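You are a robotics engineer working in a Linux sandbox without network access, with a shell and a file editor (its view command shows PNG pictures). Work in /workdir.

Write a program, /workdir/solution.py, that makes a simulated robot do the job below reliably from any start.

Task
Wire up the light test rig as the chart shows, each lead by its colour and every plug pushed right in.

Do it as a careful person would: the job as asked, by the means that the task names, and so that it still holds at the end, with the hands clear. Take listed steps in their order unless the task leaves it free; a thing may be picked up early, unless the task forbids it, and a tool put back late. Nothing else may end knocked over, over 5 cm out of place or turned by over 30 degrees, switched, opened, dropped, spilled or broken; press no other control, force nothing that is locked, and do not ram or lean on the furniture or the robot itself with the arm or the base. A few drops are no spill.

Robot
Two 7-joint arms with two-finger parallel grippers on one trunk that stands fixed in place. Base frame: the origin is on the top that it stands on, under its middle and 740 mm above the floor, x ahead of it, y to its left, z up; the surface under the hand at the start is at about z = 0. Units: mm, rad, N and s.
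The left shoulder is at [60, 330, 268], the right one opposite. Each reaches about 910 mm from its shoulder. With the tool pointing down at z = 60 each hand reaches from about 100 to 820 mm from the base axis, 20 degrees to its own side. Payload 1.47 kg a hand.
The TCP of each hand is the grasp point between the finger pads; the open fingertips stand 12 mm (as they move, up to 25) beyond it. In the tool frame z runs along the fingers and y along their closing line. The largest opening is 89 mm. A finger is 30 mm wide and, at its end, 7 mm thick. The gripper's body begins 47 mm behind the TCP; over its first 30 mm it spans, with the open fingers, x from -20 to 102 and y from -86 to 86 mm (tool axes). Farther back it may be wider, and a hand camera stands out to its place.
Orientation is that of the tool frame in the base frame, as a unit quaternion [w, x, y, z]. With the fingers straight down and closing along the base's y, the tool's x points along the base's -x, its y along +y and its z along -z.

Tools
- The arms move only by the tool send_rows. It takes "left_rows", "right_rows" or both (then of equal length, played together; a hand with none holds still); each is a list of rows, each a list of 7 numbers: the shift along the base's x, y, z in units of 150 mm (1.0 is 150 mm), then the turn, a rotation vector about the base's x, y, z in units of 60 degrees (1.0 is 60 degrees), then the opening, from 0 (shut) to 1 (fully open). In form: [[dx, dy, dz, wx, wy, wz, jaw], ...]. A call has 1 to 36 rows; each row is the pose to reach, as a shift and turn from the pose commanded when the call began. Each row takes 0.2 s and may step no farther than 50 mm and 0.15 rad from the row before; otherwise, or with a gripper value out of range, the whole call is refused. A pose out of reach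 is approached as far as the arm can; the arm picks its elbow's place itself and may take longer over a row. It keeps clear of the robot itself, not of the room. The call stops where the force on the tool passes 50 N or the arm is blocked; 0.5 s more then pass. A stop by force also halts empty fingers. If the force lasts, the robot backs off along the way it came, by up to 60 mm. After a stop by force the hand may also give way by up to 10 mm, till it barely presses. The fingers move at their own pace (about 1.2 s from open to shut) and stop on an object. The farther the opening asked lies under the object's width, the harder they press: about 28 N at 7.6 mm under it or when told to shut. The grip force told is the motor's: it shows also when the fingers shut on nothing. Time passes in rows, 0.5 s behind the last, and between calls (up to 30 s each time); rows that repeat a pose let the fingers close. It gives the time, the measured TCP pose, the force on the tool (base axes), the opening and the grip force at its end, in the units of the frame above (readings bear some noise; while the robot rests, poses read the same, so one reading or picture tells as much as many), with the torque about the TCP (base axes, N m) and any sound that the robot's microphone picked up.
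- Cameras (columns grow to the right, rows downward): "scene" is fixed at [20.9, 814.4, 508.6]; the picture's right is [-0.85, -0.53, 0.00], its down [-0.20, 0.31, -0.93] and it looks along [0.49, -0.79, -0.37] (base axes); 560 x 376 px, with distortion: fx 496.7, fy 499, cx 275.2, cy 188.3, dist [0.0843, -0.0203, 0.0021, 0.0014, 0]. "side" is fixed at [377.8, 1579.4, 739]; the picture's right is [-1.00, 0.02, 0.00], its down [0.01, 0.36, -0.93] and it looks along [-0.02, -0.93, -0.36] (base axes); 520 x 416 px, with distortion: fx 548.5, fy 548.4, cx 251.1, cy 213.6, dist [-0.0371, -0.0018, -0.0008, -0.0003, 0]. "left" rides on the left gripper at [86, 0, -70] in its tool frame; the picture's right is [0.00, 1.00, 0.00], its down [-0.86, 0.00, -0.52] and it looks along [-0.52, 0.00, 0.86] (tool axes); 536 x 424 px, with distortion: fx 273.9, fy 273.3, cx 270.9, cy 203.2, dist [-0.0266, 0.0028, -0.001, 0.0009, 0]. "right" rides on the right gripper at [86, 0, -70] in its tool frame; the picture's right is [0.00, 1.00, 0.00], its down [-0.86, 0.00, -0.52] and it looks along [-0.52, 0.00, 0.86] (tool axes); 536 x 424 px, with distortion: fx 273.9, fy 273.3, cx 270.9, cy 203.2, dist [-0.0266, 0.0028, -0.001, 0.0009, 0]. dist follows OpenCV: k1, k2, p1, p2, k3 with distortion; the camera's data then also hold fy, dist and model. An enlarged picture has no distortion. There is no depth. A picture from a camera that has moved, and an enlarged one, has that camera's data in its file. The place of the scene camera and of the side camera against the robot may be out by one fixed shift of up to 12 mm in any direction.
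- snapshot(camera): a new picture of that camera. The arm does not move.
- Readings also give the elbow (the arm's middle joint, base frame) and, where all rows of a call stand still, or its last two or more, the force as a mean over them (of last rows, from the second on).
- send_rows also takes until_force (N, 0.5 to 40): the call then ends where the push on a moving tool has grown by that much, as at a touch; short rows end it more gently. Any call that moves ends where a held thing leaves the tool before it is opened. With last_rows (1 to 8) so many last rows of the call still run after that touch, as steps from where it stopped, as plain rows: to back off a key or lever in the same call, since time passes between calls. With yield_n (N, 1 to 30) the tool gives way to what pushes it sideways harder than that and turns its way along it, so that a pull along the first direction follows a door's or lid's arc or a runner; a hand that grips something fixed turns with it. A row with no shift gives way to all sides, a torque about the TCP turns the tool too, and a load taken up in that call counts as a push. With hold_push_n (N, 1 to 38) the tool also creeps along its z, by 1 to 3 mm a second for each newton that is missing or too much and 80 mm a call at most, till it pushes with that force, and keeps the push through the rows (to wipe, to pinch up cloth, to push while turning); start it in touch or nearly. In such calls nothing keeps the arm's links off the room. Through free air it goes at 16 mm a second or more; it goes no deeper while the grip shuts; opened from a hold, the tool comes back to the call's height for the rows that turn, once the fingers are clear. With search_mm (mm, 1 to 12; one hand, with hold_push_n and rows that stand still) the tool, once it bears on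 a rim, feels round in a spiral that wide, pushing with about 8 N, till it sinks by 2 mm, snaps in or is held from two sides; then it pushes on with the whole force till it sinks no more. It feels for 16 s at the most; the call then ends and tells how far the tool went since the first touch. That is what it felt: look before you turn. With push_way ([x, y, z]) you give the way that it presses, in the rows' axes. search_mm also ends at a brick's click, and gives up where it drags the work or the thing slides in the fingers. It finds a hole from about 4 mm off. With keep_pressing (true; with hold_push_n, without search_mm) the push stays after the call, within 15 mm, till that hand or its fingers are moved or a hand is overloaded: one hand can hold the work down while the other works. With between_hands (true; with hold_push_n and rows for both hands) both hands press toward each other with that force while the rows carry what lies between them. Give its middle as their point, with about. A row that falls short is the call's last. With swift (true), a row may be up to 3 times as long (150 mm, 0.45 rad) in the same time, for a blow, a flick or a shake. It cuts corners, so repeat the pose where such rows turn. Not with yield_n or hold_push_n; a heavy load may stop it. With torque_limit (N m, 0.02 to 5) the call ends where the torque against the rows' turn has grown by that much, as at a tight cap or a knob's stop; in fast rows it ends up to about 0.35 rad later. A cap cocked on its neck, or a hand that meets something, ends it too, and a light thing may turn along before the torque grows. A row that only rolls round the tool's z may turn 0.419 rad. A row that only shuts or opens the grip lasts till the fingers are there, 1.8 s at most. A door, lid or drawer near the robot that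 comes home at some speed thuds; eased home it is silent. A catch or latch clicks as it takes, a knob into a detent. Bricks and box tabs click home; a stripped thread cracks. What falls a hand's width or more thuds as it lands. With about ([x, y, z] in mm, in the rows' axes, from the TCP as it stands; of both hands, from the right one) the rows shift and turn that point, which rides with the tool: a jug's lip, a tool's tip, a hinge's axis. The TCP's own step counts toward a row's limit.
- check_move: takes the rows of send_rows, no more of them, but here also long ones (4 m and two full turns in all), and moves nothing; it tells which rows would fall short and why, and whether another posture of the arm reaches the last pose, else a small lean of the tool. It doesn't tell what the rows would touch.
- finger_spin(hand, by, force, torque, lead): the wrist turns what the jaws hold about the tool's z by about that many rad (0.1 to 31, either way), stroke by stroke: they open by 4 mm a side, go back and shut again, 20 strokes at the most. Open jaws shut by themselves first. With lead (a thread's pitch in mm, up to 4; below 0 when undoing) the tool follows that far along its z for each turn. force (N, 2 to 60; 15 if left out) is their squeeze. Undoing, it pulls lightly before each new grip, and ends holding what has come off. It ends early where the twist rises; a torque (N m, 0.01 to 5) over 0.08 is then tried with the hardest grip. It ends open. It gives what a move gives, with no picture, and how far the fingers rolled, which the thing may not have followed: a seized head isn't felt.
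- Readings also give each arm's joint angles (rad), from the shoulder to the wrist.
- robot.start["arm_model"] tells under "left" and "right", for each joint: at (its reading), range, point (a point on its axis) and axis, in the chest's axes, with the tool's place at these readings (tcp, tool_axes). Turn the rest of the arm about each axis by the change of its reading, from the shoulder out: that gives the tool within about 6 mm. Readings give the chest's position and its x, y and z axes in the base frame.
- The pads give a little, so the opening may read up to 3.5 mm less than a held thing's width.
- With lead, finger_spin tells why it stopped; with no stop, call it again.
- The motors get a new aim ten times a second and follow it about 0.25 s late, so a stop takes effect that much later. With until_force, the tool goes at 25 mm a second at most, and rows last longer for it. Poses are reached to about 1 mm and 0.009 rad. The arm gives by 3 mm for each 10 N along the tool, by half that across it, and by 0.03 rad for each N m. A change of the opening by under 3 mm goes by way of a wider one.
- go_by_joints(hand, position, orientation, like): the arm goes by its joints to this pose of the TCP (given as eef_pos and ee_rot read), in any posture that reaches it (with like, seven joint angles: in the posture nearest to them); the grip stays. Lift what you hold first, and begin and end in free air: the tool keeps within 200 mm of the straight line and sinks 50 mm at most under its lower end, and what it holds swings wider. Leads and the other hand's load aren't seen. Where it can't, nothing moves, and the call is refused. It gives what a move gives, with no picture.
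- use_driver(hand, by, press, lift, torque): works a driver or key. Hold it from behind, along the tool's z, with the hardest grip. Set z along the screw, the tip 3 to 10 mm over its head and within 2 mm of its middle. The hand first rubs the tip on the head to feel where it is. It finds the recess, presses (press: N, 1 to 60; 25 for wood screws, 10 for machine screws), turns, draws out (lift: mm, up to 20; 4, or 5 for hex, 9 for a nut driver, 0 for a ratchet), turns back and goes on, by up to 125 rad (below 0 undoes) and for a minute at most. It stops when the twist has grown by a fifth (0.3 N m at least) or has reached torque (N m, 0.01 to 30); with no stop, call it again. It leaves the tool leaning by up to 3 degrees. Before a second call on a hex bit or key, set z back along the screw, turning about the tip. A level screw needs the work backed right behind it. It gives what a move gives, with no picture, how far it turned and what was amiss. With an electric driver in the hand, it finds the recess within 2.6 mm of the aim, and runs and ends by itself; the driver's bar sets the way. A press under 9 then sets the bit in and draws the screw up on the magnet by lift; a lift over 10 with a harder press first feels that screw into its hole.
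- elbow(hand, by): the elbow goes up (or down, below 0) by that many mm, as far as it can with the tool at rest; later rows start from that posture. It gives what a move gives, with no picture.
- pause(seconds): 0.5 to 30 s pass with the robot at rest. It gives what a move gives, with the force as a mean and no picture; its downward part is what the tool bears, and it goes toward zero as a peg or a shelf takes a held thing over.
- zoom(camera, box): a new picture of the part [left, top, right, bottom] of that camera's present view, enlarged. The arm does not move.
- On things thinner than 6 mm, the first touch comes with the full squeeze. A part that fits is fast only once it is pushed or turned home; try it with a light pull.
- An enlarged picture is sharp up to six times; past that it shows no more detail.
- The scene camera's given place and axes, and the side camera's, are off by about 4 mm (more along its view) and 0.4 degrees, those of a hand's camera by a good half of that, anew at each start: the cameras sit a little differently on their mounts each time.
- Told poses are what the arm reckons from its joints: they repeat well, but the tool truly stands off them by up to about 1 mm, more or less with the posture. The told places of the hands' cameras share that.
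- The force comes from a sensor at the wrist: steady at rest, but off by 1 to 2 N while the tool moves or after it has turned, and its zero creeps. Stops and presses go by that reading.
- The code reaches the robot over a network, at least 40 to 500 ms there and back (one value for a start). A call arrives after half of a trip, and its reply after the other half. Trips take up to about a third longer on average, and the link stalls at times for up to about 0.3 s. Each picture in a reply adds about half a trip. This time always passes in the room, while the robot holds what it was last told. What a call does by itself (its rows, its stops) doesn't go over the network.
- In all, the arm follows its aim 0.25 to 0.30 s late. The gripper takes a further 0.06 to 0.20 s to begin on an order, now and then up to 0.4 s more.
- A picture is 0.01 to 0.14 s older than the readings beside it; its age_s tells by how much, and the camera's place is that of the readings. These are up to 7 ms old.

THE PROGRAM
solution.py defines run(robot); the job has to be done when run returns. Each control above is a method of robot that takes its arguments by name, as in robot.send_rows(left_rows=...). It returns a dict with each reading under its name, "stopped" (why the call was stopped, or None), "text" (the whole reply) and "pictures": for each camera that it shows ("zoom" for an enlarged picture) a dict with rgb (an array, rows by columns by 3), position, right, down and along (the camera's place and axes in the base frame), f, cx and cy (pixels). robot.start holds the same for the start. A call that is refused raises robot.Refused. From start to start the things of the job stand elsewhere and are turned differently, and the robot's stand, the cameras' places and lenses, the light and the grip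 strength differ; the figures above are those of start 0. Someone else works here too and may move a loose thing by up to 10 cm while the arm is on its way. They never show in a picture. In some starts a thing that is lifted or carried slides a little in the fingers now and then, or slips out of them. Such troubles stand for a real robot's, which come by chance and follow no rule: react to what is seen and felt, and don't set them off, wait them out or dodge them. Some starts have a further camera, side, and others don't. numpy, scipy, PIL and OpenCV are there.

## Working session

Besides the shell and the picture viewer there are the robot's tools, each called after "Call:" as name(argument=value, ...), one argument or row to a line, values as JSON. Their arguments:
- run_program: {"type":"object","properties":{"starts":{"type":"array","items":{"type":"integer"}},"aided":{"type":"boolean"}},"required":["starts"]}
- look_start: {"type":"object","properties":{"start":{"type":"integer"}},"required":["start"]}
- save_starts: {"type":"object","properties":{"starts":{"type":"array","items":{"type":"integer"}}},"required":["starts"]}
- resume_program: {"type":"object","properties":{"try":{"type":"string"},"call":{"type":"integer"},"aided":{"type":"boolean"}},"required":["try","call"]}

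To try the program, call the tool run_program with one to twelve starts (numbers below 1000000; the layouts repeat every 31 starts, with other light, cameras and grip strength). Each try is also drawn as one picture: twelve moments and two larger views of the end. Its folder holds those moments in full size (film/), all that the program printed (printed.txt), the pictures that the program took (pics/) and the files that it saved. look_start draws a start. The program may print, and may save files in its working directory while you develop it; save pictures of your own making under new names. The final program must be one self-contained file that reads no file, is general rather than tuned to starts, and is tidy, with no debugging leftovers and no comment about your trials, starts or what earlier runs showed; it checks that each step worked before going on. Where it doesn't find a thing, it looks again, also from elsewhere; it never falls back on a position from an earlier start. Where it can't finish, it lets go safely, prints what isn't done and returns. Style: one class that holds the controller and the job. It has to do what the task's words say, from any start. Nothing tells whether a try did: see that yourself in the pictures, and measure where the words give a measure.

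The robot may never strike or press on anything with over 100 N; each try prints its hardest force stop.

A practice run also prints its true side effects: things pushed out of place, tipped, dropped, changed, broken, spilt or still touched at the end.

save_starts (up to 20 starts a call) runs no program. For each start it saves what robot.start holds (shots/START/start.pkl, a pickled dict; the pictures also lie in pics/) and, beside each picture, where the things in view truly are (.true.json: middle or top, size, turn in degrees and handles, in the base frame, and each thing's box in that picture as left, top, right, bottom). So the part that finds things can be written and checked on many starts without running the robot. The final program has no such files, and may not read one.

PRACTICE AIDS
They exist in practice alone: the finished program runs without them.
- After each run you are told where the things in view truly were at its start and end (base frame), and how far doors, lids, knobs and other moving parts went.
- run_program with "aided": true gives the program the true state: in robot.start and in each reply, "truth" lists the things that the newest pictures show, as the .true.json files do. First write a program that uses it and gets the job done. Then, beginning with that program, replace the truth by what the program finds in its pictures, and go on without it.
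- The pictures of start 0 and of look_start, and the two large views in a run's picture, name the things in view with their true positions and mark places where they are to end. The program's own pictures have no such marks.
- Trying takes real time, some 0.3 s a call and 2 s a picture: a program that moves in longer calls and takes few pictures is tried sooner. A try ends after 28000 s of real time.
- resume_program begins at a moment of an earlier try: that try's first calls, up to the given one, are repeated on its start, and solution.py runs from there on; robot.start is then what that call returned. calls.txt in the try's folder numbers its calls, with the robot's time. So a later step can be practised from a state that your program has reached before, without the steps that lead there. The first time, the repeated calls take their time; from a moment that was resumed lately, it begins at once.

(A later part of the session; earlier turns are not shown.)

Call:
run_program(
  starts=[125,133,156,187,164,195,162,167,159,158,166,168],
  aided=true,
)

```text
start 125: the program ran to its end; ended at 672 s after 362 calls; force stops 0; side effects: none; picture: runs/028_start125/film.png
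truly, at the start (base frame, mm): red lead middle [191.0, -207.0, 3.0]; red plug middle [210.0, -102.0, 7.0], turned -22.0 degrees; red plug middle [248.0, -116.0, 7.0], turned -21.0 degrees; yellow lead middle [413.0, 216.0, 3.0]; yellow plug middle [359.0, 126.0, 7.0], turned -25.0 degrees; yellow plug middle [395.0, 109.0, 7.0], turned -24.0 degrees; blue lead middle [301.0, -199.0, 3.0]; blue plug middle [345.0, -99.0, 7.0], turned 147.0 degrees; blue plug middle [378.0, -122.0, 7.0], turned -35.0 degrees; black lead middle [275.0, 208.0, 2.0]; black plug middle [306.0, 42.0, 7.0], turned 17.0 degrees; black plug middle [344.0, 54.0, 7.0], turned 17.0 degrees
truly, at the end (base frame, mm): red lead middle [343.0, 236.0, 22.0]; red plug middle [441.0, 310.0, 42.0], turned -60.0 degrees; red plug middle [441.0, 160.0, 42.0], turned 87.0 degrees; yellow lead middle [363.0, 20.0, 21.0]; yellow plug middle [441.0, 100.0, 42.0], turned 99.0 degrees; yellow plug middle [441.0, -60.0, 42.0], turned 90.0 degrees; blue lead middle [340.0, -235.0, 22.0]; blue plug middle [443.0, -180.0, 42.0], turned -88.0 degrees; blue plug middle [443.0, -290.0, 42.0], turned 84.0 degrees; black lead middle [316.0, -156.0, 17.0]; black plug middle [443.0, -350.0, 42.0], turned 107.0 degrees; black plug middle [443.0, 40.0, 42.0], turned 96.0 degrees
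Setback: something is in the fingers' way beside the black plug.
Setback: something is in the fingers' way beside the black plug.
Setback: something is in the fingers' way beside the black plug.

start 133: the program ran to its end; ended at 487 s after 245 calls; force stops 0; side effects: none; picture: runs/028_start133/film.png
truly, at the start (base frame, mm): red lead middle [222.0, -44.0, 3.0]; red plug middle [154.0, 39.0, 7.0], turned -151.0 degrees; red plug middle [189.0, 58.0, 7.0], turned 29.0 degrees; yellow lead middle [416.0, 122.0, 3.0]; yellow plug middle [380.0, 22.0, 7.0], turned -9.0 degrees; yellow plug middle [419.0, 16.0, 7.0], turned -179.0 degrees; blue lead middle [316.0, -143.0, 3.0]; blue plug middle [271.0, -44.0, 7.0], turned -165.0 degrees; blue plug middle [309.0, -34.0, 7.0], turned 13.0 degrees; black lead middle [338.0, 216.0, 2.0]; black plug middle [283.0, 57.0, 7.0], turned -12.0 degrees; black plug middle [322.0, 49.0, 7.0], turned -13.0 degrees; cartridge fuse middle [373.0, 504.0, 19.0], turned -90.0 degrees; cartridge fuse middle [328.0, 504.0, 19.0], turned -90.0 degrees; red link plug middle [275.0, 508.0, 26.0], turned -90.0 degrees
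truly, at the end (base frame, mm): red lead middle [343.0, 285.0, 23.0]; red plug middle [441.0, 360.0, 42.0], turned -87.0 degrees; red plug middle [441.0, 210.0, 42.0], turned 87.0 degrees; yellow lead middle [360.0, 50.0, 38.0]; yellow plug middle [441.0, 150.0, 42.0], turned 96.0 degrees; yellow plug middle [441.0, -10.0, 42.0], turned -90.0 degrees; blue lead middle [340.0, -187.0, 21.0]; blue plug middle [443.0, -130.0, 42.0], turned -86.0 degrees; blue plug middle [443.0, -240.0, 42.0], turned -83.0 degrees; black lead middle [360.0, -99.0, 27.0]; black plug middle [443.0, 90.0, 42.0], turned -93.0 degrees; black plug middle [443.0, -300.0, 42.0], turned 97.0 degrees

start 156: the program ran to its end; ended at 644 s after 301 calls; force stops 0; side effects: none; picture: runs/028_start156/film.png
truly, at the start (base frame, mm): red lead middle [191.0, -208.0, 3.0]; red plug middle [210.0, -102.0, 7.0], turned -22.0 degrees; red plug middle [248.0, -117.0, 7.0], turned -21.0 degrees; yellow lead middle [413.0, 216.0, 3.0]; yellow plug middle [359.0, 126.0, 7.0], turned -25.0 degrees; yellow plug middle [395.0, 109.0, 7.0], turned -24.0 degrees; blue lead middle [301.0, -199.0, 3.0]; blue plug middle [345.0, -99.0, 7.0], turned 147.0 degrees; blue plug middle [378.0, -122.0, 7.0], turned -35.0 degrees; black lead middle [275.0, 208.0, 2.0]; black plug middle [306.0, 42.0, 7.0], turned 17.0 degrees; black plug middle [344.0, 54.0, 7.0], turned 17.0 degrees
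truly, at the end (base frame, mm): red lead middle [344.0, 234.0, 22.0]; red plug middle [441.0, 310.0, 42.0], turned -91.0 degrees; red plug middle [440.0, 160.0, 43.0], turned 103.0 degrees; yellow lead middle [363.0, 11.0, 25.0]; yellow plug middle [441.0, 100.0, 42.0], turned -88.0 degrees; yellow plug middle [441.0, -60.0, 42.0], turned 88.0 degrees; blue lead middle [340.0, -234.0, 23.0]; blue plug middle [443.0, -180.0, 42.0], turned -90.0 degrees; blue plug middle [443.0, -290.0, 42.0], turned -85.0 degrees; black lead middle [315.0, -164.0, 18.0]; black plug middle [443.0, -350.0, 42.0], turned 91.0 degrees; black plug middle [443.0, 40.0, 42.0], turned 90.0 degrees

start 187: the program ran to its end; ended at 709 s after 357 calls; force stops 0; side effects: none; picture: runs/028_start187/film.png
truly, at the start (base frame, mm): red lead middle [191.0, -207.0, 3.0]; red plug middle [210.0, -102.0, 7.0], turned -22.0 degrees; red plug middle [248.0, -116.0, 7.0], turned -21.0 degrees; yellow lead middle [413.0, 216.0, 3.0]; yellow plug middle [359.0, 126.0, 7.0], turned -25.0 degrees; yellow plug middle [395.0, 109.0, 7.0], turned -24.0 degrees; blue lead middle [301.0, -199.0, 3.0]; blue plug middle [345.0, -99.0, 7.0], turned 147.0 degrees; blue plug middle [378.0, -122.0, 7.0], turned -35.0 degrees; black lead middle [275.0, 208.0, 2.0]; black plug middle [306.0, 42.0, 7.0], turned 17.0 degrees; black plug middle [344.0, 54.0, 7.0], turned 17.0 degrees; cartridge fuse middle [373.0, 454.0, 19.0], turned -90.0 degrees; cartridge fuse middle [328.0, 454.0, 19.0], turned -90.0 degrees; red link plug middle [275.0, 458.0, 26.0], turned -90.0 degrees; red link plug middle [225.0, 458.0, 26.0], turned -90.0 degrees
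truly, at the end (base frame, mm): red lead middle [344.0, 235.0, 21.0]; red plug middle [441.0, 310.0, 42.0], turned -93.0 degrees; red plug middle [441.0, 160.0, 42.0], turned 92.0 degrees; yellow lead middle [355.0, 17.0, 32.0]; yellow plug middle [441.0, 100.0, 42.0], turned -101.0 degrees; yellow plug middle [441.0, -60.0, 42.0], turned -91.0 degrees; blue lead middle [340.0, -236.0, 23.0]; blue plug middle [443.0, -180.0, 42.0], turned -89.0 degrees; blue plug middle [443.0, -290.0, 42.0], turned -93.0 degrees; black lead middle [318.0, -156.0, 21.0]; black plug middle [443.0, -350.0, 42.0], turned -90.0 degrees; black plug middle [443.0, 40.0, 42.0], turned 91.0 degrees

start 164: the program ran to its end; ended at 1164 s after 625 calls; force stops 0; side effects: none; picture: runs/028_start164/film.png
truly, at the start (base frame, mm): red lead middle [222.0, -44.0, 3.0]; red plug middle [154.0, 39.0, 7.0], turned -151.0 degrees; red plug middle [189.0, 58.0, 7.0], turned 29.0 degrees; yellow lead middle [416.0, 122.0, 3.0]; yellow plug middle [380.0, 22.0, 7.0], turned -9.0 degrees; yellow plug middle [419.0, 16.0, 7.0], turned -179.0 degrees; blue lead middle [316.0, -143.0, 3.0]; blue plug middle [271.0, -44.0, 7.0], turned -165.0 degrees; blue plug middle [309.0, -34.0, 7.0], turned 13.0 degrees; black lead middle [338.0, 216.0, 2.0]; black plug middle [283.0, 57.0, 7.0], turned -12.0 degrees; black plug middle [322.0, 49.0, 7.0], turned -13.0 degrees; cartridge fuse middle [373.0, 504.0, 19.0], turned -90.0 degrees; cartridge fuse middle [328.0, 504.0, 19.0], turned -90.0 degrees; red link plug middle [275.0, 508.0, 26.0], turned -90.0 degrees; red link plug middle [225.0, 508.0, 26.0], turned -90.0 degrees
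truly, at the end (base frame, mm): red lead middle [343.0, 286.0, 23.0]; red plug middle [441.0, 360.0, 42.0], turned -92.0 degrees; red plug middle [441.0, 210.0, 42.0], turned 97.0 degrees; yellow lead middle [358.0, 50.0, 59.0]; yellow plug middle [441.0, 150.0, 42.0], turned 92.0 degrees; yellow plug middle [441.0, -10.0, 42.0], turned -89.0 degrees; blue lead middle [342.0, -195.0, 32.0]; blue plug middle [443.0, -130.0, 42.0], turned -90.0 degrees; blue plug middle [443.0, -240.0, 42.0], turned -88.0 degrees; black lead middle [390.0, -67.0, 42.0]; black plug middle [443.0, -300.0, 42.0], turned -61.0 degrees; black plug middle [443.0, 90.0, 42.0], turned -90.0 degrees
Setback: something is in the fingers' way beside the black plug.
Setback: something is in the fingers' way beside the yellow plug.
Setback: something is in the fingers' way beside the yellow plug.
Setback: something is in the fingers' way beside the black plug.
Setback: something is in the fingers' way beside the black plug.
Setback: something is in the fingers' way beside the yellow plug.
Setback: something is in the fingers' way beside the yellow plug.
Setback: something is in the fingers' way beside the yellow lead.
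Setback: something is in the fingers' way beside the yellow plug.

start 195: the program ran to its end; ended at 675 s after 309 calls; force stops 0; side effects: none; picture: runs/028_start195/film.png
truly, at the start (base frame, mm): red lead middle [222.0, -44.0, 3.0]; red plug middle [154.0, 39.0, 7.0], turned -151.0 degrees; red plug middle [189.0, 58.0, 7.0], turned 29.0 degrees; yellow lead middle [416.0, 122.0, 3.0]; yellow plug middle [380.0, 22.0, 7.0], turned -9.0 degrees; yellow plug middle [419.0, 16.0, 7.0], turned -179.0 degrees; blue lead middle [316.0, -143.0, 3.0]; blue plug middle [271.0, -44.0, 7.0], turned -165.0 degrees; blue plug middle [309.0, -34.0, 7.0], turned 13.0 degrees; black lead middle [338.0, 216.0, 2.0]; black plug middle [283.0, 57.0, 7.0], turned -12.0 degrees; black plug middle [322.0, 49.0, 7.0], turned -13.0 degrees
truly, at the end (base frame, mm): red lead middle [343.0, 287.0, 23.0]; red plug middle [441.0, 360.0, 42.0], turned 87.0 degrees; red plug middle [441.0, 210.0, 42.0], turned 95.0 degrees; yellow lead middle [346.0, 69.0, 33.0]; yellow plug middle [441.0, 150.0, 42.0], turned 91.0 degrees; yellow plug middle [441.0, -10.0, 42.0], turned 79.0 degrees; blue lead middle [340.0, -185.0, 22.0]; blue plug middle [443.0, -130.0, 42.0], turned -88.0 degrees; blue plug middle [443.0, -240.0, 42.0], turned 87.0 degrees; black lead middle [315.0, -104.0, 18.0]; black plug middle [443.0, -300.0, 42.0], turned -94.0 degrees; black plug middle [443.0, 90.0, 42.0], turned 89.0 degrees
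Setback: something is in the fingers' way beside the yellow plug.
Setback: something is in the fingers' way beside the yellow plug.
Setback: something is in the fingers' way beside the yellow lead.

start 162: the program ran to its end; ended at 496 s after 268 calls; force stops 0; side effects: none; picture: runs/028_start162/film.png
truly, at the start (base frame, mm): red lead middle [181.0, -155.0, 3.0]; red plug middle [175.0, -48.0, 7.0], turned -8.0 degrees; red plug middle [215.0, -54.0, 7.0], turned -8.0 degrees; yellow lead middle [418.0, 285.0, 3.0]; yellow plug middle [382.0, 190.0, 7.0], turned -20.0 degrees; yellow plug middle [420.0, 176.0, 7.0], turned -10.0 degrees; blue lead middle [417.0, -199.0, 3.0]; blue plug middle [378.0, -100.0, 7.0], turned -163.0 degrees; blue plug middle [416.0, -88.0, 7.0], turned 17.0 degrees; black lead middle [310.0, 146.0, 2.0]; black plug middle [315.0, -22.0, 7.0], turned 9.0 degrees; black plug middle [354.0, -16.0, 7.0], turned 8.0 degrees
truly, at the end (base frame, mm): red lead middle [343.0, 236.0, 23.0]; red plug middle [441.0, 310.0, 42.0], turned 97.0 degrees; red plug middle [441.0, 160.0, 42.0], turned 93.0 degrees; yellow lead middle [360.0, 23.0, 23.0]; yellow plug middle [441.0, 100.0, 42.0], turned 121.0 degrees; yellow plug middle [441.0, -60.0, 42.0], turned 91.0 degrees; blue lead middle [350.0, -235.0, 23.0]; blue plug middle [443.0, -290.0, 42.0], turned -67.0 degrees; blue plug middle [443.0, -180.0, 42.0], turned 89.0 degrees; black lead middle [314.0, -160.0, 17.0]; black plug middle [443.0, -350.0, 42.0], turned 105.0 degrees; black plug middle [443.0, 40.0, 42.0], turned 96.0 degrees

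start 167: the program ran to its end; ended at 506 s after 252 calls; force stops 0; side effects: none; picture: runs/028_start167/film.png
truly, at the start (base frame, mm): red lead middle [327.0, -112.0, 3.0]; red plug middle [302.0, -8.0, 7.0], turned 2.0 degrees; red plug middle [342.0, -6.0, 7.0], turned 3.0 degrees; yellow lead middle [341.0, 198.0, 3.0]; yellow plug middle [388.0, 102.0, 7.0], turned 37.0 degrees; yellow plug middle [420.0, 126.0, 7.0], turned -133.0 degrees; blue lead middle [421.0, -227.0, 3.0]; blue plug middle [400.0, -124.0, 7.0], turned -172.0 degrees; blue plug middle [440.0, -118.0, 7.0], turned 8.0 degrees; black lead middle [247.0, 272.0, 2.0]; black plug middle [182.0, 117.0, 7.0], turned -16.0 degrees; black plug middle [220.0, 106.0, 7.0], turned -16.0 degrees
truly, at the end (base frame, mm): red lead middle [343.0, 236.0, 24.0]; red plug middle [441.0, 310.0, 42.0], turned 93.0 degrees; red plug middle [441.0, 160.0, 42.0], turned 97.0 degrees; yellow lead middle [348.0, 14.0, 29.0]; yellow plug middle [441.0, 100.0, 43.0], turned 82.0 degrees; yellow plug middle [441.0, -60.0, 42.0], turned 83.0 degrees; blue lead middle [350.0, -237.0, 22.0]; blue plug middle [443.0, -290.0, 42.0], turned 90.0 degrees; blue plug middle [443.0, -180.0, 42.0], turned 91.0 degrees; black lead middle [314.0, -150.0, 20.0]; black plug middle [443.0, -350.0, 42.0], turned 93.0 degrees; black plug middle [443.0, 40.0, 42.0], turned 94.0 degrees

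start 159: the program ran to its end; ended at 498 s after 265 calls; force stops 0; side effects: none; picture: runs/028_start159/film.png
truly, at the start (base frame, mm): red lead middle [354.0, -122.0, 3.0]; red plug middle [336.0, -36.0, 7.0], turned -149.0 degrees; red plug middle [370.0, -16.0, 7.0], turned 31.0 degrees; yellow lead middle [377.0, 187.0, 3.0]; yellow plug middle [312.0, 102.0, 7.0], turned -27.0 degrees; yellow plug middle [347.0, 84.0, 7.0], turned 163.0 degrees; blue lead middle [417.0, -208.0, 3.0]; blue plug middle [378.0, -113.0, 7.0], turned -156.0 degrees; blue plug middle [414.0, -96.0, 7.0], turned 24.0 degrees; black lead middle [207.0, 115.0, 2.0]; black plug middle [246.0, -49.0, 7.0], turned 20.0 degrees; black plug middle [283.0, -36.0, 7.0], turned 20.0 degrees
truly, at the end (base frame, mm): red lead middle [349.0, 252.0, 24.0]; red plug middle [441.0, 310.0, 42.0], turned 88.0 degrees; red plug middle [441.0, 160.0, 43.0], turned 100.0 degrees; yellow lead middle [345.0, 23.0, 22.0]; yellow plug middle [441.0, -60.0, 42.0], turned -84.0 degrees; yellow plug middle [441.0, 100.0, 43.0], turned 79.0 degrees; blue lead middle [351.0, -238.0, 23.0]; blue plug middle [443.0, -290.0, 42.0], turned 92.0 degrees; blue plug middle [443.0, -180.0, 42.0], turned 91.0 degrees; black lead middle [314.0, -161.0, 17.0]; black plug middle [443.0, -350.0, 42.0], turned 90.0 degrees; black plug middle [443.0, 40.0, 42.0], turned 86.0 degrees

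start 158: the program ran to its end; ended at 516 s after 273 calls; force stops 0; side effects: none; picture: runs/028_start158/film.png
truly, at the start (base frame, mm): red lead middle [262.0, -234.0, 3.0]; red plug middle [208.0, -141.0, 7.0], turned 18.0 degrees; red plug middle [246.0, -128.0, 7.0], turned 19.0 degrees; yellow lead middle [383.0, 87.0, 3.0]; yellow plug middle [376.0, -20.0, 7.0], turned 7.0 degrees; yellow plug middle [415.0, -15.0, 7.0], turned -163.0 degrees; blue lead middle [385.0, -259.0, 3.0]; blue plug middle [312.0, -178.0, 7.0], turned -147.0 degrees; blue plug middle [347.0, -157.0, 7.0], turned 31.0 degrees; black lead middle [224.0, 249.0, 2.0]; black plug middle [261.0, 96.0, 7.0], turned 15.0 degrees; black plug middle [300.0, 106.0, 7.0], turned 15.0 degrees; cartridge fuse middle [373.0, 404.0, 19.0], turned -90.0 degrees; cartridge fuse middle [328.0, 404.0, 19.0], turned -90.0 degrees; red link plug middle [275.0, 408.0, 26.0], turned -90.0 degrees; red link plug middle [225.0, 408.0, 26.0], turned -90.0 degrees
truly, at the end (base frame, mm): red lead middle [343.0, 186.0, 23.0]; red plug middle [441.0, 260.0, 42.0], turned -87.0 degrees; red plug middle [441.0, 110.0, 42.0], turned 89.0 degrees; yellow lead middle [346.0, -30.0, 20.0]; yellow plug middle [441.0, -110.0, 42.0], turned 83.0 degrees; yellow plug middle [441.0, 50.0, 42.0], turned 98.0 degrees; blue lead middle [370.0, -296.0, 33.0]; blue plug middle [443.0, -230.0, 42.0], turned 94.0 degrees; blue plug middle [443.0, -340.0, 42.0], turned -90.0 degrees; black lead middle [322.0, -214.0, 16.0]; black plug middle [443.0, -400.0, 42.0], turned 92.0 degrees; black plug middle [443.0, -10.0, 42.0], turned -83.0 degrees
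Setback: the fingers did not close on the black lead alone.

start 166: the program ran to its end; ended at 939 s after 423 calls; force stops 2, the hardest at 55 N; side effects: none; picture: runs/028_start166/film.png
truly, at the start (base frame, mm): red lead middle [225.0, -292.0, 3.0]; red plug middle [214.0, -185.0, 7.0], turned -6.0 degrees; red plug middle [254.0, -189.0, 7.0], turned -5.0 degrees; yellow lead middle [333.0, 135.0, 4.0]; yellow plug middle [350.0, 26.0, 7.0], turned -161.0 degrees; yellow plug middle [386.0, 47.0, 7.0], turned -159.0 degrees; blue lead middle [387.0, -284.0, 3.0]; blue plug middle [374.0, -176.0, 7.0], turned 178.0 degrees; blue plug middle [414.0, -179.0, 7.0], turned -4.0 degrees; black lead middle [289.0, 147.0, 3.0]; black plug middle [190.0, 11.0, 7.0], turned -30.0 degrees; black plug middle [227.0, -9.0, 7.0], turned -29.0 degrees; cartridge fuse middle [374.0, 404.0, 19.0], turned -90.0 degrees; cartridge fuse middle [329.0, 404.0, 19.0], turned -90.0 degrees; red link plug middle [275.0, 408.0, 26.0], turned -90.0 degrees
truly, at the end (base frame, mm): red lead middle [343.0, 186.0, 24.0]; red plug middle [441.0, 260.0, 42.0], turned 134.0 degrees; red plug middle [441.0, 110.0, 43.0], turned 97.0 degrees; yellow lead middle [346.0, -26.0, 21.0]; yellow plug middle [440.0, -110.0, 41.0], turned -112.0 degrees; yellow plug middle [441.0, 50.0, 42.0], turned 84.0 degrees; blue lead middle [363.0, -285.0, 38.0]; blue plug middle [443.0, -340.0, 42.0], turned 89.0 degrees; blue plug middle [443.0, -230.0, 42.0], turned 90.0 degrees; black lead middle [358.0, -212.0, 24.0]; black plug middle [443.0, -400.0, 42.0], turned -87.0 degrees; black plug middle [443.0, -10.0, 42.0], turned 83.0 degrees
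Setback: something is in the fingers' way beside the blue lead.
Setback: something is in the fingers' way beside the blue lead.
Setback: something is in the fingers' way beside the blue lead.
Setback: something is in the fingers' way beside the blue lead.
Setback: something is in the fingers' way beside the blue lead.
Setback: stopped in row 3 (left hand): the force on the tool passed its limit at 54 N (the readings are from after the stop); the commanded pose is now the measured one.
Setback: something is in the fingers' way beside the blue lead.

start 168: the program ran to its end; ended at 515 s after 244 calls; force stops 0; side effects: none; picture: runs/028_start168/film.png
truly, at the start (base frame, mm): red lead middle [273.0, -309.0, 3.0]; red plug middle [195.0, -235.0, 7.0], turned 35.0 degrees; red plug middle [228.0, -212.0, 7.0], turned 36.0 degrees; yellow lead middle [307.0, 49.0, 3.0]; yellow plug middle [295.0, -57.0, 7.0], turned 5.0 degrees; yellow plug middle [335.0, -54.0, 7.0], turned -165.0 degrees; blue lead middle [374.0, -281.0, 5.0]; blue plug middle [328.0, -192.0, 7.0], turned -149.0 degrees; blue plug middle [362.0, -171.0, 7.0], turned -148.0 degrees; black lead middle [241.0, 31.0, 2.0]; black plug middle [227.0, -137.0, 7.0], turned 2.0 degrees; black plug middle [267.0, -136.0, 7.0], turned 2.0 degrees; cartridge fuse middle [323.0, 404.0, 19.0], turned -90.0 degrees
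truly, at the end (base frame, mm): red lead middle [293.0, 187.0, 24.0]; red plug middle [391.0, 260.0, 42.0], turned -97.0 degrees; red plug middle [391.0, 110.0, 42.0], turned 90.0 degrees; yellow lead middle [325.0, -26.0, 40.0]; yellow plug middle [391.0, -110.0, 42.0], turned -60.0 degrees; yellow plug middle [391.0, 50.0, 43.0], turned 73.0 degrees; blue lead middle [302.0, -294.0, 21.0]; blue plug middle [393.0, -340.0, 42.0], turned 90.0 degrees; blue plug middle [393.0, -230.0, 42.0], turned -126.0 degrees; black lead middle [309.0, -171.0, 22.0]; black plug middle [393.0, -10.0, 42.0], turned 90.0 degrees; black plug middle [393.0, -400.0, 42.0], turned -86.0 degrees
```

```bash
cd /workdir && cp -r dev dev_028 && grep -n -B8 -A4 'passed' runs/028_start166/log.txt | cut -c1-260 | head -80
```

```text
243-#179 t=371.7 (652) right  n=23 [298.1 113.6 369.4 59.9 5.9 -0.3] F[1.3 1.4 -1.2] w13.6 q[-0.7 -0.4 1.4 1.6 0.5 1.5 2.8] 
244-#180 t=374.8 (657) right  n=12 [405.6 -293.1 72.5 -0.00 6.1 0.00] F[-0.20 0.20 -0.3] w13.6 q[-0.9 -0.4 1.1 2.7 0.6 0.6 2.8] 
245-#181 zoom right see_hold<check_hold [('blue plug', [415.0, -293.0, 74.0], 81.0, 93)]
246-   * hold [-7.0 0.00 -0.3] [1.2 -0.02 -0.5 -3.1] 0.71
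247-#182 zoom right see_socket<insert [('blue plug', [415.0, -293.0, 74.0], 81.0, 93)]
248-   * socket 9 [454.5 -340.1 42.0] [450.7 -338.5 45.7] 0.66
249-#183 t=376.8 (661) right insert n=3 [410.9 -340.3 54.1 -0.3 5.5 -0.10] F[-0.10 0.20 0.00] w13.6 q 
250-#184 t=377.9 (663) right settle<insert n=2 [415.6 -340.1 39.2 -0.3 5.4 -0.10] F[0.00 0.10 0.10] w13.6 q 
251:#185 t=382.8 (671) right insert n=8 [437.4 -339.6 40.4 -0.00 -2.1 0.00] F[-1.6 -1.0 -3.6] w13.2 q[-1.9 -0.20 1.9 2.5 0.3 0.6 2.9] ['heard: snap', 'stops so far: 1, the hardest at 55 N', 'stopped in row 8 (right hand): the force on the tool passed its limit
252-   * pushed True 18.54 [21.5 0.6 1.2 0.04 -7.4 0.00]
253-#186 t=384.9 (674) right set_opening n=1 [437.8 -340.6 40.5 -0.12 -1.8 0.2] F[-2.6 -2.4 0.20] w24.8 q 
254-#187 t=393.6 (680) right retrace<park<let_go n=36 [296.8 114.2 404.9 60.2 5.7 -0.15] F[1.1 1.4 -1.0] w25.2 q[-0.8 -0.4 1.5 1.4 0.4 1.6 2.9] 
255-#188 t=401.4 (684) right retrace<park<let_go n=36 [431.6 -340.5 70.1 -0.01 5.8 -0.2] F[-0.10 0.10 -0.20] w25.2 q[-1.0 -0.20 1.0 2.7 0.4 0.5 2.8] 
--
388-#286 t=651.7 (1081) left lower_onto<pinch_plug n=5 [324.2 -122.0 7.4 89.0 6.2 -0.11] F[0.10 0.10 0.6] w25.6 q 
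389-#287 t=653.2 (1085) left set_opening<shut<pinch_plug n=1 [324.9 -122.6 7.5 89.0 6.3 -0.11] F[0.00 0.6 0.4] w13.6 q 
390-#288 t=656.9 (1102) left  n=15 [406.3 -178.1 71.2 0.5 6.0 0.4] F[-0.9 8.5 -2.3] w13.6 q[0.7 0.6 0.4 1.6 -0.4 0.9 -1.9] 
391-#289 zoom left see_hold<check_hold [('blue plug', [415.0, -178.0, 71.0], 88.0, 90)]
392-   * hold [-7.0 0.00 1.4] [-1.1 0.16 -0.07 -0.4] 0.60
393-#290 zoom left see_socket<insert [('blue plug', [415.0, -178.0, 71.0], 89.0, 90)]
394-   * socket 8 [454.5 -230.2 42.0] [451.1 -228.6 44.5] 0.70
395-#291 t=658.9 (1113) left insert n=3 [419.9 -203.5 43.3 2.2 5.6 3.6] F[-5.2 41.5 -1.2] w13.6 q 
396:#292 t=660.1 (1119) left settle<insert n=3 [420.4 -198.9 32.3 2.0 4.9 4.6] F[-3.3 20.5 0.6] w13.6 q ['stops so far: 2, the hardest at 55 N', 'stopped in row 3 (left hand): the force on the tool passed its limit at 54 N (the readings are from after the ']
397:   * SETBACK stopped in row 3 (left hand): the force on the tool passed its limit at 54 N (the readings are from after the stop); the commanded pose is now the measured one
398-#293 t=662.2 (1128) left let_go n=2 [393.8 -200.8 17.5 2.0 5.5 4.1] F[0.8 16.6 2.3] w13.6 q 
399-#294 t=665.0 (1140) left set_opening<let_go n=1 [397.9 -192.8 15.5 2.7 5.6 5.3] F[-0.20 1.9 0.20] w24.8 q 
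400-#295 t=668.8 (1148) left park<let_go n=15 [221.9 12.0 552.2 1.3 -0.03 -2.5] F[0.4 0.5 -0.3] w24.4 q[0.6 -0.10 0.4 1.1 0.10 2.1 -2.1] 
401-#296 t=676.6 (1157) left retrace<park<let_go n=36 [324.8 -124.1 71.0 89.1 6.0 -0.12] F[0.3 -0.10 0.20] w24.4 q[0.8 0.4 0.20 1.9 -0.20 0.9 -0.4] 
```

```bash
cd /workdir && cat dev/p1.py
```

```text
"""Wire up the light test rig as its chart shows.

The hands look down on the bench to find the row of instruments, read the chart and locate the
sockets. Each plug is then pinched by its barrel, lined up by the hand's camera and pushed in
until it snaps and sits flush. A plug that cannot be pinched where it lies is first laid in the clear.

A pose is [x, y, z, yaw, tilt, roll] (mm, degrees) of the grip point between the fingertips. Yaw is
where a held plug points, tilt swings the fingers toward its pin, roll turns the hand about its axis.
"""
import itertools
import re
from types import SimpleNamespace as Item

import cv2
import numpy as np
from scipy import ndimage, signal
from scipy.sparse.csgraph import dijkstra
from scipy.spatial import cKDTree
from scipy.spatial.transform import Rotation

HANDS, OTHER = ("left", "right"), {"left": "right", "right": "left"}
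MOST_STEPS = 100
AHEAD, LEFT, UP = np.eye(3)
DOWN = np.diag([-1.0, 1.0, -1.0])

# Joint angles of a raised arm: overlooking the bench, and ready to come down with the elbow on top or to either side.
PARK = np.array([0.12, -0.07, 0.0, 0.93, 0.15, 2.58, -2.76])
READY = np.array([[0.0, -0.1, 0.0, 1.1, 0.0, 2.14, 0.0], [-0.9, -0.25, 0.9, 1.1, 0.0, 2.14, 0.0],
                  [0.9, -0.25, -0.9, 1.1, 0.0, 2.14, 0.0]])
FLANGE, REACH, RAISED, PACE = 266.0, 715.0, 480.0, 44.0

# The gripper and how it holds a plug; the edges are those of an open fingertip, in the tool frame.
FULL_OPEN, PINCH_OPEN, CABLE_OPEN = 88.8, 25.0, 14.0
GRIP_DEPTH, TIP_BEYOND_GRIP, BARREL_BEYOND_GRIP = 19.5, 5.5, 7.0
TILT, GIVE, HOVER, PUSH_FORCES = 6.0, 2.5, 100.0, (18.0, 19.0, 21.0, 24.0)
ROLLS, SOCKET_ROLLS = (0, 5, -5, 10, -10, 15, -15), (0, -6, 6, -12, 12, -18, 18, -24, 24)
NOSE_GRIPS, LAYING_TURNS = (-6.0, -16.0), (0, 45, -45, 90, -90)
FINGERTIP_EDGES = (((11.3, 44.7, 11.6), (-11.0, 44.7, 11.6)), ((15.3, 45.9, 10.3), (15.3, 50.5, 10.3)),
                   ((-14.4, 44.7, 7.0), (-14.4, 44.7, -20.0)), ((16.5, 51.1, 7.0), (16.5, 51.1, -2.0)))

# The rig and its plugs; depths count from the instruments' fronts.
BOX_HEIGHT, BRACKET_DEPTH, CRAMPED = 104.0, 18.0, 75.0
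SPHERE_SOCKET, SPHERE_DEPTH, SPHERE_HEIGHT, SPHERE_RADIUS = 6, 143.0, 255.0, 130.0
CHART_DEPTH, CHART_LEAN = 140.0, 20.0
DOTS_DEPTH, DOTS_HEIGHT, DOTS_FROM_FIRST_SOCKET, DOT_RADIUS = 203.0, 283.0, 93.0, 7.5
TRAY_BEYOND_FIRST_SOCKET, LOOP_REACH, SHORT_LEAD = 62.0, 220.0, 400.0
SOCKETS, SOCKET_HEIGHT, RING_RADII = 10, 42.0, (6.25, 9.08)
BARREL_RADIUS, BARREL_HALF, CHAMFER, CABLE_RADIUS = 6.9, 14.0, 1.2, 2.0
RIMS = ((14.0, 6.9), (14.0, 6.9), (-12.8, 6.9), (-14.0, 5.8), (-14.0, 4.2))
PLUG_SPACING = (26.0, 10.0)
PIN_LENGTH = {"red": 9.5, "yellow": 9.5, "blue": 14.0, "black": 14.0}

# Colours as (log red/green, log blue/green).
COLOURS = tuple(PIN_LENGTH)
TINTS = {"bench": (-0.45, -0.06), "red": (1.0, -0.07), "yellow": (0.22, -1.15), "blue": (-0.48, 0.55),
         "black": (-0.03, 0.0)}
THIN_TINTS = {"red": (0.45, -0.07), "yellow": (0.05, -0.6)}

# Raised when a step does not work out; the job then looks again and carries on from what it sees.
Setback = RuntimeError


class WiringJob:
    """The arms' controller, the vision and the job itself."""

    def __init__(self, robot):
        self.robot = robot
        self.state = robot.start
        self.aim = {hand: self.tool(hand) for hand in HANDS}
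        self.opening = {hand: FULL_OPEN for hand in HANDS}
        self.arms = {hand: self.arm_model(robot.start, hand) for hand in HANDS}
        self.face = None
        self.sockets, self.wiring, self.tried = [], [], []
        self.trail = {hand: [] for hand in HANDS}
        self.lens_shift = {hand: np.zeros(3) for hand in HANDS}
        self.cameras = {}
        self.popped, self.lifted, self.rounds = False, set(), dict.fromkeys(COLOURS, 0)
        self.bumps = self.idle = 0

    # ------------------------------------------------------------------ poses and kinematics

    @staticmethod
    def heading(yaw):
        return np.array([np.cos(np.radians(yaw)), np.sin(np.radians(yaw)), 0.0])

    @staticmethod
    def yaw_of(way):
        return np.degrees(np.arctan2(way[1], way[0]))

    def offsets(self, points, origin, yaw):
        """How far points lie from an origin along a yaw and across it."""
        return (points - origin) @ np.array([self.heading(yaw), self.heading(yaw + 90)]).T

    @staticmethod
    def wrap(angle):
        return (angle + 180.0) % 360.0 - 180.0

    @staticmethod
    def shifted(pose, shift):
        return np.r_[pose[:3] + shift, pose[3:]]

    @staticmethod
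    def turned(pose, turn):
        return pose + [0, 0, 0, turn, 0, 0]

    def drawn_back(self, pose, distance):
        return self.shifted(pose, -distance * self.frame(pose)[1][:, 2])

    @staticmethod
    def frame(pose):
        """The TCP and the tool's axes at a pose."""
        axes = Rotation.from_euler("ZXY", [pose[3], pose[5], -pose[4]], degrees=True).as_matrix() @ DOWN
        return pose[:3] - GRIP_DEPTH * axes[:, 2], axes

    @staticmethod
    def pose_of(tcp, axes):
        yaw, roll, pitch = Rotation.from_matrix(axes @ DOWN).as_euler("ZXY", degrees=True)
        return np.r_[tcp + GRIP_DEPTH * axes[:, 2], yaw, -pitch, roll]

    def tool(self, hand):
        """The measured TCP and tool axes."""
        axes = Rotation.from_quat(np.roll(self.state[hand + "_ee_rot"], -1)).as_matrix()
        return np.array(self.state[hand + "_eef_pos"], float), axes

    def pose(self, hand):
        return self.pose_of(*self.tool(hand))

    def joints(self, hand):
        return np.array(self.state[hand + "_joint angles"], float)

    @staticmethod
    def arm_model(start, hand):
        model, chest = start["arm_model"][hand], np.array(start["chest position"])
        axis = np.array(model["axis"], float)
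        return Item(at=np.array(model["at"]), limits=np.array(model["range"]).T,
                    point=np.array(model["point"]) + chest, axis=axis / np.linalg.norm(axis, axis=1)[:, None],
                    tcp=np.array(model["tcp"]) + chest, tool_axes=np.array(model["tool_axes"]).T)

    def forward(self, hand, joints):
        """The TCP, the tool's axes, and a point and the axis of each joint."""
        arm = self.arms[hand]
        turn, shift = np.eye(3), np.zeros(3)
        points, axes = np.empty((7, 3)), np.empty((7, 3))
        for k, spin in enumerate(arm.axis * (joints - arm.at)[:, None]):
            points[k], axes[k] = turn @ arm.point[k] + shift, turn @ arm.axis[k]
            turn = turn @ cv2.Rodrigues(spin)[0]
            shift = points[k] - turn @ arm.point[k]
        return turn @ arm.tcp + shift, turn @ arm.tool_axes, points, axes

    def inverse(self, hand, joints, pose):
        """The joints that reach a nearby pose with the least motion, as the arm does; None if none do."""
        goal, goal_axes = self.frame(pose)
        low, high = self.arms[hand].limits
        for _ in range(8):
            tcp, tool_axes, points, axes = self.forward(hand, joints)
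            error = np.r_[(goal - tcp) / 1000, cv2.Rodrigues(goal_axes @ tool_axes.T)[0].ravel()]
            if np.abs(error).max() < 1e-3:
                return joints
            jacobian = np.vstack([np.cross(axes, tcp - points).T / 1000, axes.T])
            step = jacobian.T @ np.linalg.solve(jacobian @ jacobian.T + 1e-4 * np.eye(6), error)
            joints = np.clip(joints + step, low, high)
        return None

    @staticmethod
    def steadiness(joints):
        """How far a posture is from the shoulder's singularity, near which the hand tips over in a push."""
        return np.hypot(np.sin(joints[1]), np.cos(joints[2]))

    # ------------------------------------------------------------------ keeping clear of the room

    @staticmethod
    def hand_balls(tcp, axes, opening):
        """Balls (x, y, z, radius) that cover the hand, and one that keeps its fingertips well above edges."""
        half = [(side * x, opening / 2 + y, z, 3) for side in (-1, 1)
                for x, y, z in ((8.5, 4, 22), (12.5, 9.5, 11), (12.5, 9.5, -15))]
        half += [(0, 43 + 0.43 * opening, -42 - 0.2 * opening, 10), (-12, 38, -59, 13), (12, 38, -59, 13),
                 (0, 18, -84, 36), (0, 12, -125, 38), (0, 0, -175, 42), (0, 42, -162, 12),
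                 (-52, 15, -86, 5), (-52, 15, -114, 5), (93, 0, -82, 22), (0, 0, -240, 54), (5, 0, 55, 3)]
        balls = np.vstack([half, np.multiply(half, [1, -1, 1, 1])])
        return np.c_[tcp + balls[:, :3] @ axes.T, balls[:, 3]]

    def balls(self, hand, joints, opening):
        """Balls in the base frame that cover the hand and the wrist, and those that cover the arm to its shoulder."""
        tcp, tool_axes, points, axes = self.forward(hand, joints)
        shoulder, elbow, wrist = points[0], points[3], points[5]
        back, outer = axes[4] * np.sign(axes[4] @ (elbow - wrist)), axes * np.sign(shoulder[1])
        near = [(wrist, 50), (wrist + 46 * outer[5], 47), (wrist + 65 * back + 50 * outer[5], 47)]
        arm = [(wrist + 125 * back + 20 * outer[5], 50), (wrist + 195 * back, 52), (points[2], 58), (elbow, 56),
               (elbow + 65 * outer[3], 56), (elbow - 90 * back + 55 * outer[3], 56), (elbow - 150 * back, 54),
               ((shoulder + points[2]) / 2 - 20 * outer[1], 58), (shoulder - 70 * outer[1], 62)]
        near, arm = (np.array([[*centre, radius + 6 * self.bumps] for centre, radius in part]) for part in (near, arm))
        return np.vstack([self.hand_balls(tcp, tool_axes, opening), near]), arm

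    def depth(self, points):
        """How far points lie behind the instruments' front faces."""
        return (points - self.face.point) @ self.face.inward

    def room_gap(self, balls):
        """The least gap between the balls and the mast, the instruments, the chart and the wall."""
        centres, (x, y, z, radius) = balls[:, :3], balls.T

        def outside(*sides):
            return np.linalg.norm(np.maximum(sides, 0), axis=0) + np.minimum(np.max(sides, axis=0), 0)

        gaps = [outside(np.hypot(x, y) - 54, z - 65), outside(abs(x) - 82, abs(y) - 26, z - 130),
                outside(x - 35 + 0.2 * z, abs(y) - 25)]
        if self.face is not None:
            depth, along = self.depth(centres), centres @ self.face.along
            beside = along - (self.sockets[SPHERE_SOCKET].point @ self.face.along if self.sockets else along)
            gaps += [outside(-depth, z - BOX_HEIGHT), CHART_DEPTH + 0.3 * (z - BOX_HEIGHT) - depth,
                     np.linalg.norm([depth - SPHERE_DEPTH, beside, z - SPHERE_HEIGHT], axis=0) - SPHERE_RADIUS,
                     along - self.face.wall]
        return np.min(np.min(gaps, axis=0) - radius)

    def fits(self, pose, opening):
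        """Whether there is room for a hand at this pose."""
        return self.room_gap(self.hand_balls(*self.frame(pose), opening)) > 3

    def gap(self, hand, joints, opening, other):
        """The least gap between this arm and the room, the arms' columns, its shoulder and the other arm's balls."""
        def apart(some, others):
            return np.min(np.linalg.norm(some[:, None, :3] - others[:, :3], axis=2) - some[:, 3:] - others[:, 3])

        near, arm = self.balls(hand, joints, opening)
        both = np.vstack([near, arm])
        columns = np.array([[*self.arms[side].point[0][:2], z, 63] for side in HANDS for z in range(0, 281, 20)])
        return min(self.room_gap(both), apart(both, other), apart(near, np.vstack([columns, arm[-1]])))

    def other_balls(self, hand):
        return np.vstack(self.balls(OTHER[hand], self.joints(OTHER[hand]), self.opening[OTHER[hand]]))

    @staticmethod
    def steps(start, waypoints, pace=PACE):
        """Poses one row apart along straight legs; the steps shorten near the table."""
        poses = [np.asarray(start, float)]
        for goal in waypoints:
            begin, leg = poses[-1], goal - poses[-1]
            shares = np.linspace(0, 1, 41)
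            stride = np.minimum(pace, 12 + 0.35 * np.maximum(begin[2] + shares[1:] * leg[2], 0))
            rate = np.maximum(np.linalg.norm(leg[:3]) / stride, (np.linalg.norm(leg[3:]) + 0.4 * abs(leg[4])) / 8.0)
            rows = np.r_[0, np.cumsum(rate + 1e-6) / 40]
            marks = np.linspace(0, rows[-1], int(np.ceil(rows[-1])) + 1)[1:]
            poses += [begin + share * leg for share in np.interp(marks, rows, shares)]
        return poses[1:]

    def rehearse(self, hand, start, joints, waypoints, opening, caution):
        """Play a path through the arm's model, with wider margins for more caution.
        Gives its cost and end, or None if it is not safe."""
        other, (low, high) = self.other_balls(hand), self.arms[hand].limits
        gaps, cost = [self.gap(hand, joints, opening, other)], 0.0
        least_room = min(0.02 + 0.08 * caution, np.minimum(joints - low, high - joints).min() - 0.01)
        for pose in self.steps(start, waypoints):
            reached = self.inverse(hand, joints, pose)
            if reached is None:
                return None
            room, swing = np.minimum(reached - low, high - reached).min(), np.abs(reached - joints).max()
            gaps.append(self.gap(hand, reached, opening, other))
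            if room < least_room or swing > 0.8 - 0.3 * caution or gaps[-1] < min(1.5 + 1.5 * caution, gaps[0] - 1):
                return None
            cost += 1 + 10 * max(swing - 0.25, 0) + 10 * max(0.2 - room, 0) + 0.2 * max(20 - gaps[-1], 0)
            joints = reached
        if min(gaps) < min(7 + 7 * caution, gaps[0] - 2, gaps[-1] - 2):
            return None
        return Item(ready=None, start=start, waypoints=list(waypoints), end=waypoints[-1], joints=joints, cost=cost)

    def detours(self, hand, begin, end):
        """Sets of waypoints between two poses, the plainest first. A long, low way arches over the leads."""
        middle = (begin + end) / 2
        outward = (middle[:3] - self.arms[hand].point[0]) * [1, 1, 0]
        if middle[2] > 140 or np.linalg.norm(end[:3] - begin[:3]) < 160:
            yield []
        middle[2] = max(middle[2], 140)
        for shift in (-30 * AHEAD, 70 * outward / np.linalg.norm(outward), -90 * AHEAD):
            yield [self.shifted(middle, shift)]
        yield [self.shifted(pose, [-70, 0, 20]) for pose in (begin, end)]

    def route(self, hand, goals, opening, after=None, lead_in=(), allowed=None, direct=False):
        """A safe path through lead_in and on through goals, or None if there is none. It begins where the hand is,
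        or where the route `after` ends."""
        start, joints = (self.pose(hand), self.joints(hand)) if after is None else (after.end, after.joints)
        shoulder = self.arms[hand].point[0]
        if not all(self.fits(goal, opening) and np.linalg.norm(self.drawn_back(goal, FLANGE)[:3] - shoulder) < REACH
                   for goal in goals):
            return None
        begin = lead_in[-1] if len(lead_in) else start
        turn = self.wrap(goals[0][3] - begin[3])
        for turn in [turn] if abs(turn) < 145 else [turn, turn - np.copysign(360, turn)]:
            ahead = [self.turned(goal, begin[3] + turn - goals[0][3]) for goal in goals]
            for via in [[]] if direct else self.detours(hand, begin, ahead[0]):
                waypoints = [*lead_in, *via, *ahead]
                if allowed is None or all(allowed(pose) for pose in self.steps(start, waypoints)):
                    path = self.rehearse(hand, start, joints, waypoints, opening, caution=after is not None)
                    if path is not None:
                        return path
        return None

    def ready_postures(self, hand, pose):
        """Raised postures in line with a pose, from which the arm can come down to it."""
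        arm = self.arms[hand]
        way, sense = self.drawn_back(pose, FLANGE)[:3] - arm.point[0], arm.axis[0][2]
        bearing = np.arctan2(way[1], way[0])
        roll = np.radians(self.wrap(180 - sense * (pose[3] - np.degrees(bearing))))
        for posture, roll in itertools.product(READY, [roll] if abs(roll) < 2.6 else np.copysign(2.6, [roll, -roll])):
            joints = posture + [sense * bearing, 0, 0, 0, 0, 0, roll]
            yield Item(joints=joints, end=self.pose_of(*self.forward(hand, joints)[:2]))

    def can_swing(self, hand, start, end):
        """Whether there is room to turn the joints evenly from one posture to another."""
        other = self.other_balls(hand)
        postures = np.linspace(start, end, int(np.abs(end - start).max() / 0.15) + 2)
        gaps = [self.gap(hand, joints, FULL_OPEN, other) for joints in postures]
        return min(gaps) > min(15, gaps[0] - 2)

    def descents(self, hand, goals, opening):
        """The ways for a raised arm to swing to a ready posture and come down through goals."""
        for ready in self.ready_postures(hand, goals[0]):
            path = self.route(hand, goals, opening, ready)
            if path and self.can_swing(hand, self.joints(hand), ready.joints):
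                path.ready = ready.joints
                yield path

    # ------------------------------------------------------------------ moving

    def rows_to(self, hand, poses):
        tcp, axes = self.aim[hand]
        return [np.r_[(goal - tcp) / 150, Rotation.from_matrix(goal_axes @ axes.T).as_rotvec(degrees=True) / 60,
                      self.opening[hand] / FULL_OPEN].tolist() for goal, goal_axes in map(self.frame, poses)]

    def sounds(self):
        """What was heard of the plugs in the last move: one snaps as it goes home and pops as it comes out."""
        return re.findall("snap|pop", self.state["text"].partition("heard:")[2].partition("\n")[0])

    def send(self, hand, poses, **options):
        """Play poses as rows and keep track of the commanded pose. Gives why it stopped, or None."""
        for first in range(0, len(poses), 36):
            part = poses[first:first + 36]
            self.state = self.robot.send_rows(**{hand + "_rows": self.rows_to(hand, part)}, **options)
            self.aim[hand] = self.frame(part[-1])
            self.popped |= "pop" in self.sounds()
            self.bumps += "blocked" in (self.state["stopped"] or "")
            short = np.linalg.norm(self.tool(hand)[0] - self.aim[hand][0]) > 8
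            if self.state["stopped"] or short or "hold_push_n" in options:
                self.aim[hand] = self.tool(hand)
                return self.state["stopped"] or ("the arm fell short" if short else None)
        return None

    def move(self, hand, start, waypoints, pace=PACE, **options):
        """Go through waypoints whose yaw counts on from that of start, a pose near the present one."""
        aim = self.pose_of(*self.aim[hand])
        aim[3] = start[3] + self.wrap(aim[3] - start[3])
        poses = self.steps(aim, waypoints, pace)
        stop = self.send(hand, poses, **options)
        misses = [np.linalg.norm(pose[:3] - self.pose(hand)[:3]) for pose in poses]
        self.trail[hand] += [aim, *poses[:np.argmin(misses) if stop else -1]]
        return stop

    def nudge(self, hand, pose, pace=20.0, **options):
        """A short straight move."""
        return self.move(hand, pose, [pose], pace, **options)

    def follow(self, hand, path, legs=None, **options):
        """Follow a path, or so many of its legs."""
        if path is None:
            raise Setback(f"no safe way for the {hand} arm")
        if path.ready is not None:
            self.swing(hand, path.ready)
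        stop = self.move(hand, path.start, path.waypoints[:legs], **options)
        if stop:
            raise Setback(stop)

    def approach(self, hand, goals, opening):
        """A way for an empty hand through goals: straight across if it is low and can, else after going up."""
        self.park(OTHER[hand])
        here = Item(end=self.pose(hand), joints=self.joints(hand))
        path = here.end[2] < RAISED and self.route(hand, goals, opening, here)
        if path:
            return path
        self.park(hand)
        return next(self.descents(hand, goals, opening), None)

    def go(self, hand, pose):
        self.follow(hand, self.approach(hand, [pose], self.opening[hand]))

    def set_opening(self, hand, opening):
        self.opening[hand] = opening
        self.send(hand, [self.pose_of(*self.aim[hand])])

    def swing(self, hand, joints):
        """Go to a posture by the joints, in free air."""
        tcp, axes = self.forward(hand, joints)[:2]
        if np.abs(joints - self.joints(hand)).max() < 0.2 and np.linalg.norm(tcp - self.tool(hand)[0]) < 5:
            return
        if not self.can_swing(hand, self.joints(hand), joints):
            raise Setback(f"no room to swing the {hand} arm")
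        self.state = self.robot.go_by_joints(hand=hand, position=tcp.tolist(), like=joints.tolist(),
                                             orientation=np.roll(Rotation.from_matrix(axes).as_quat(), 1).tolist())
        self.aim[hand], self.trail[hand] = self.tool(hand) if self.state["stopped"] else (tcp, axes), []
        self.popped |= "pop" in self.sounds()
        if self.state["stopped"]:
            raise Setback(self.state["stopped"])

    def retrace(self, hand):
        """Take an empty hand back up the way that it came down, keeping above the leads."""
        poses = np.array([self.pose(hand), *self.trail[hand][::-1]])
        poses[:, 2], poses[:, 3] = np.maximum(poses[:, 2], 70), np.unwrap(poses[:, 3], period=360)
        self.follow(hand, Item(ready=None, start=poses[0], waypoints=poses))

    def park(self, hand):
        """Take an empty hand up to where it overlooks the bench."""
        pose, opening = self.pose(hand), self.opening[hand]
        if pose[2] < RAISED:
            rise = np.clip(76 - pose[2], 0, 50)
            leaning = self.drawn_back(pose + [0, 0, 0, 0, 6, 0], rise)
            lifts = [[leaning], [self.drawn_back(pose, rise)], [self.shifted(pose, rise * UP)]]
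            lifts += [[leaning, self.shifted(leaning, [-70, aside, 30])] for aside in (140, -140)]
            exits = [ready.end for ready in self.ready_postures(hand, pose)]
            exits += [self.shifted(pose, [ahead, 0, 120]) for ahead in (-80, 0, 80)]
            paths = (self.route(hand, [end], opening, lead_in=lift) for end in exits for lift in lifts)
            path = next((path for path in paths if path and self.can_swing(hand, path.joints, PARK)), None)
            if path is None or self.move(hand, path.start, path.waypoints):
                self.retrace(hand)
        self.swing(hand, PARK)
```

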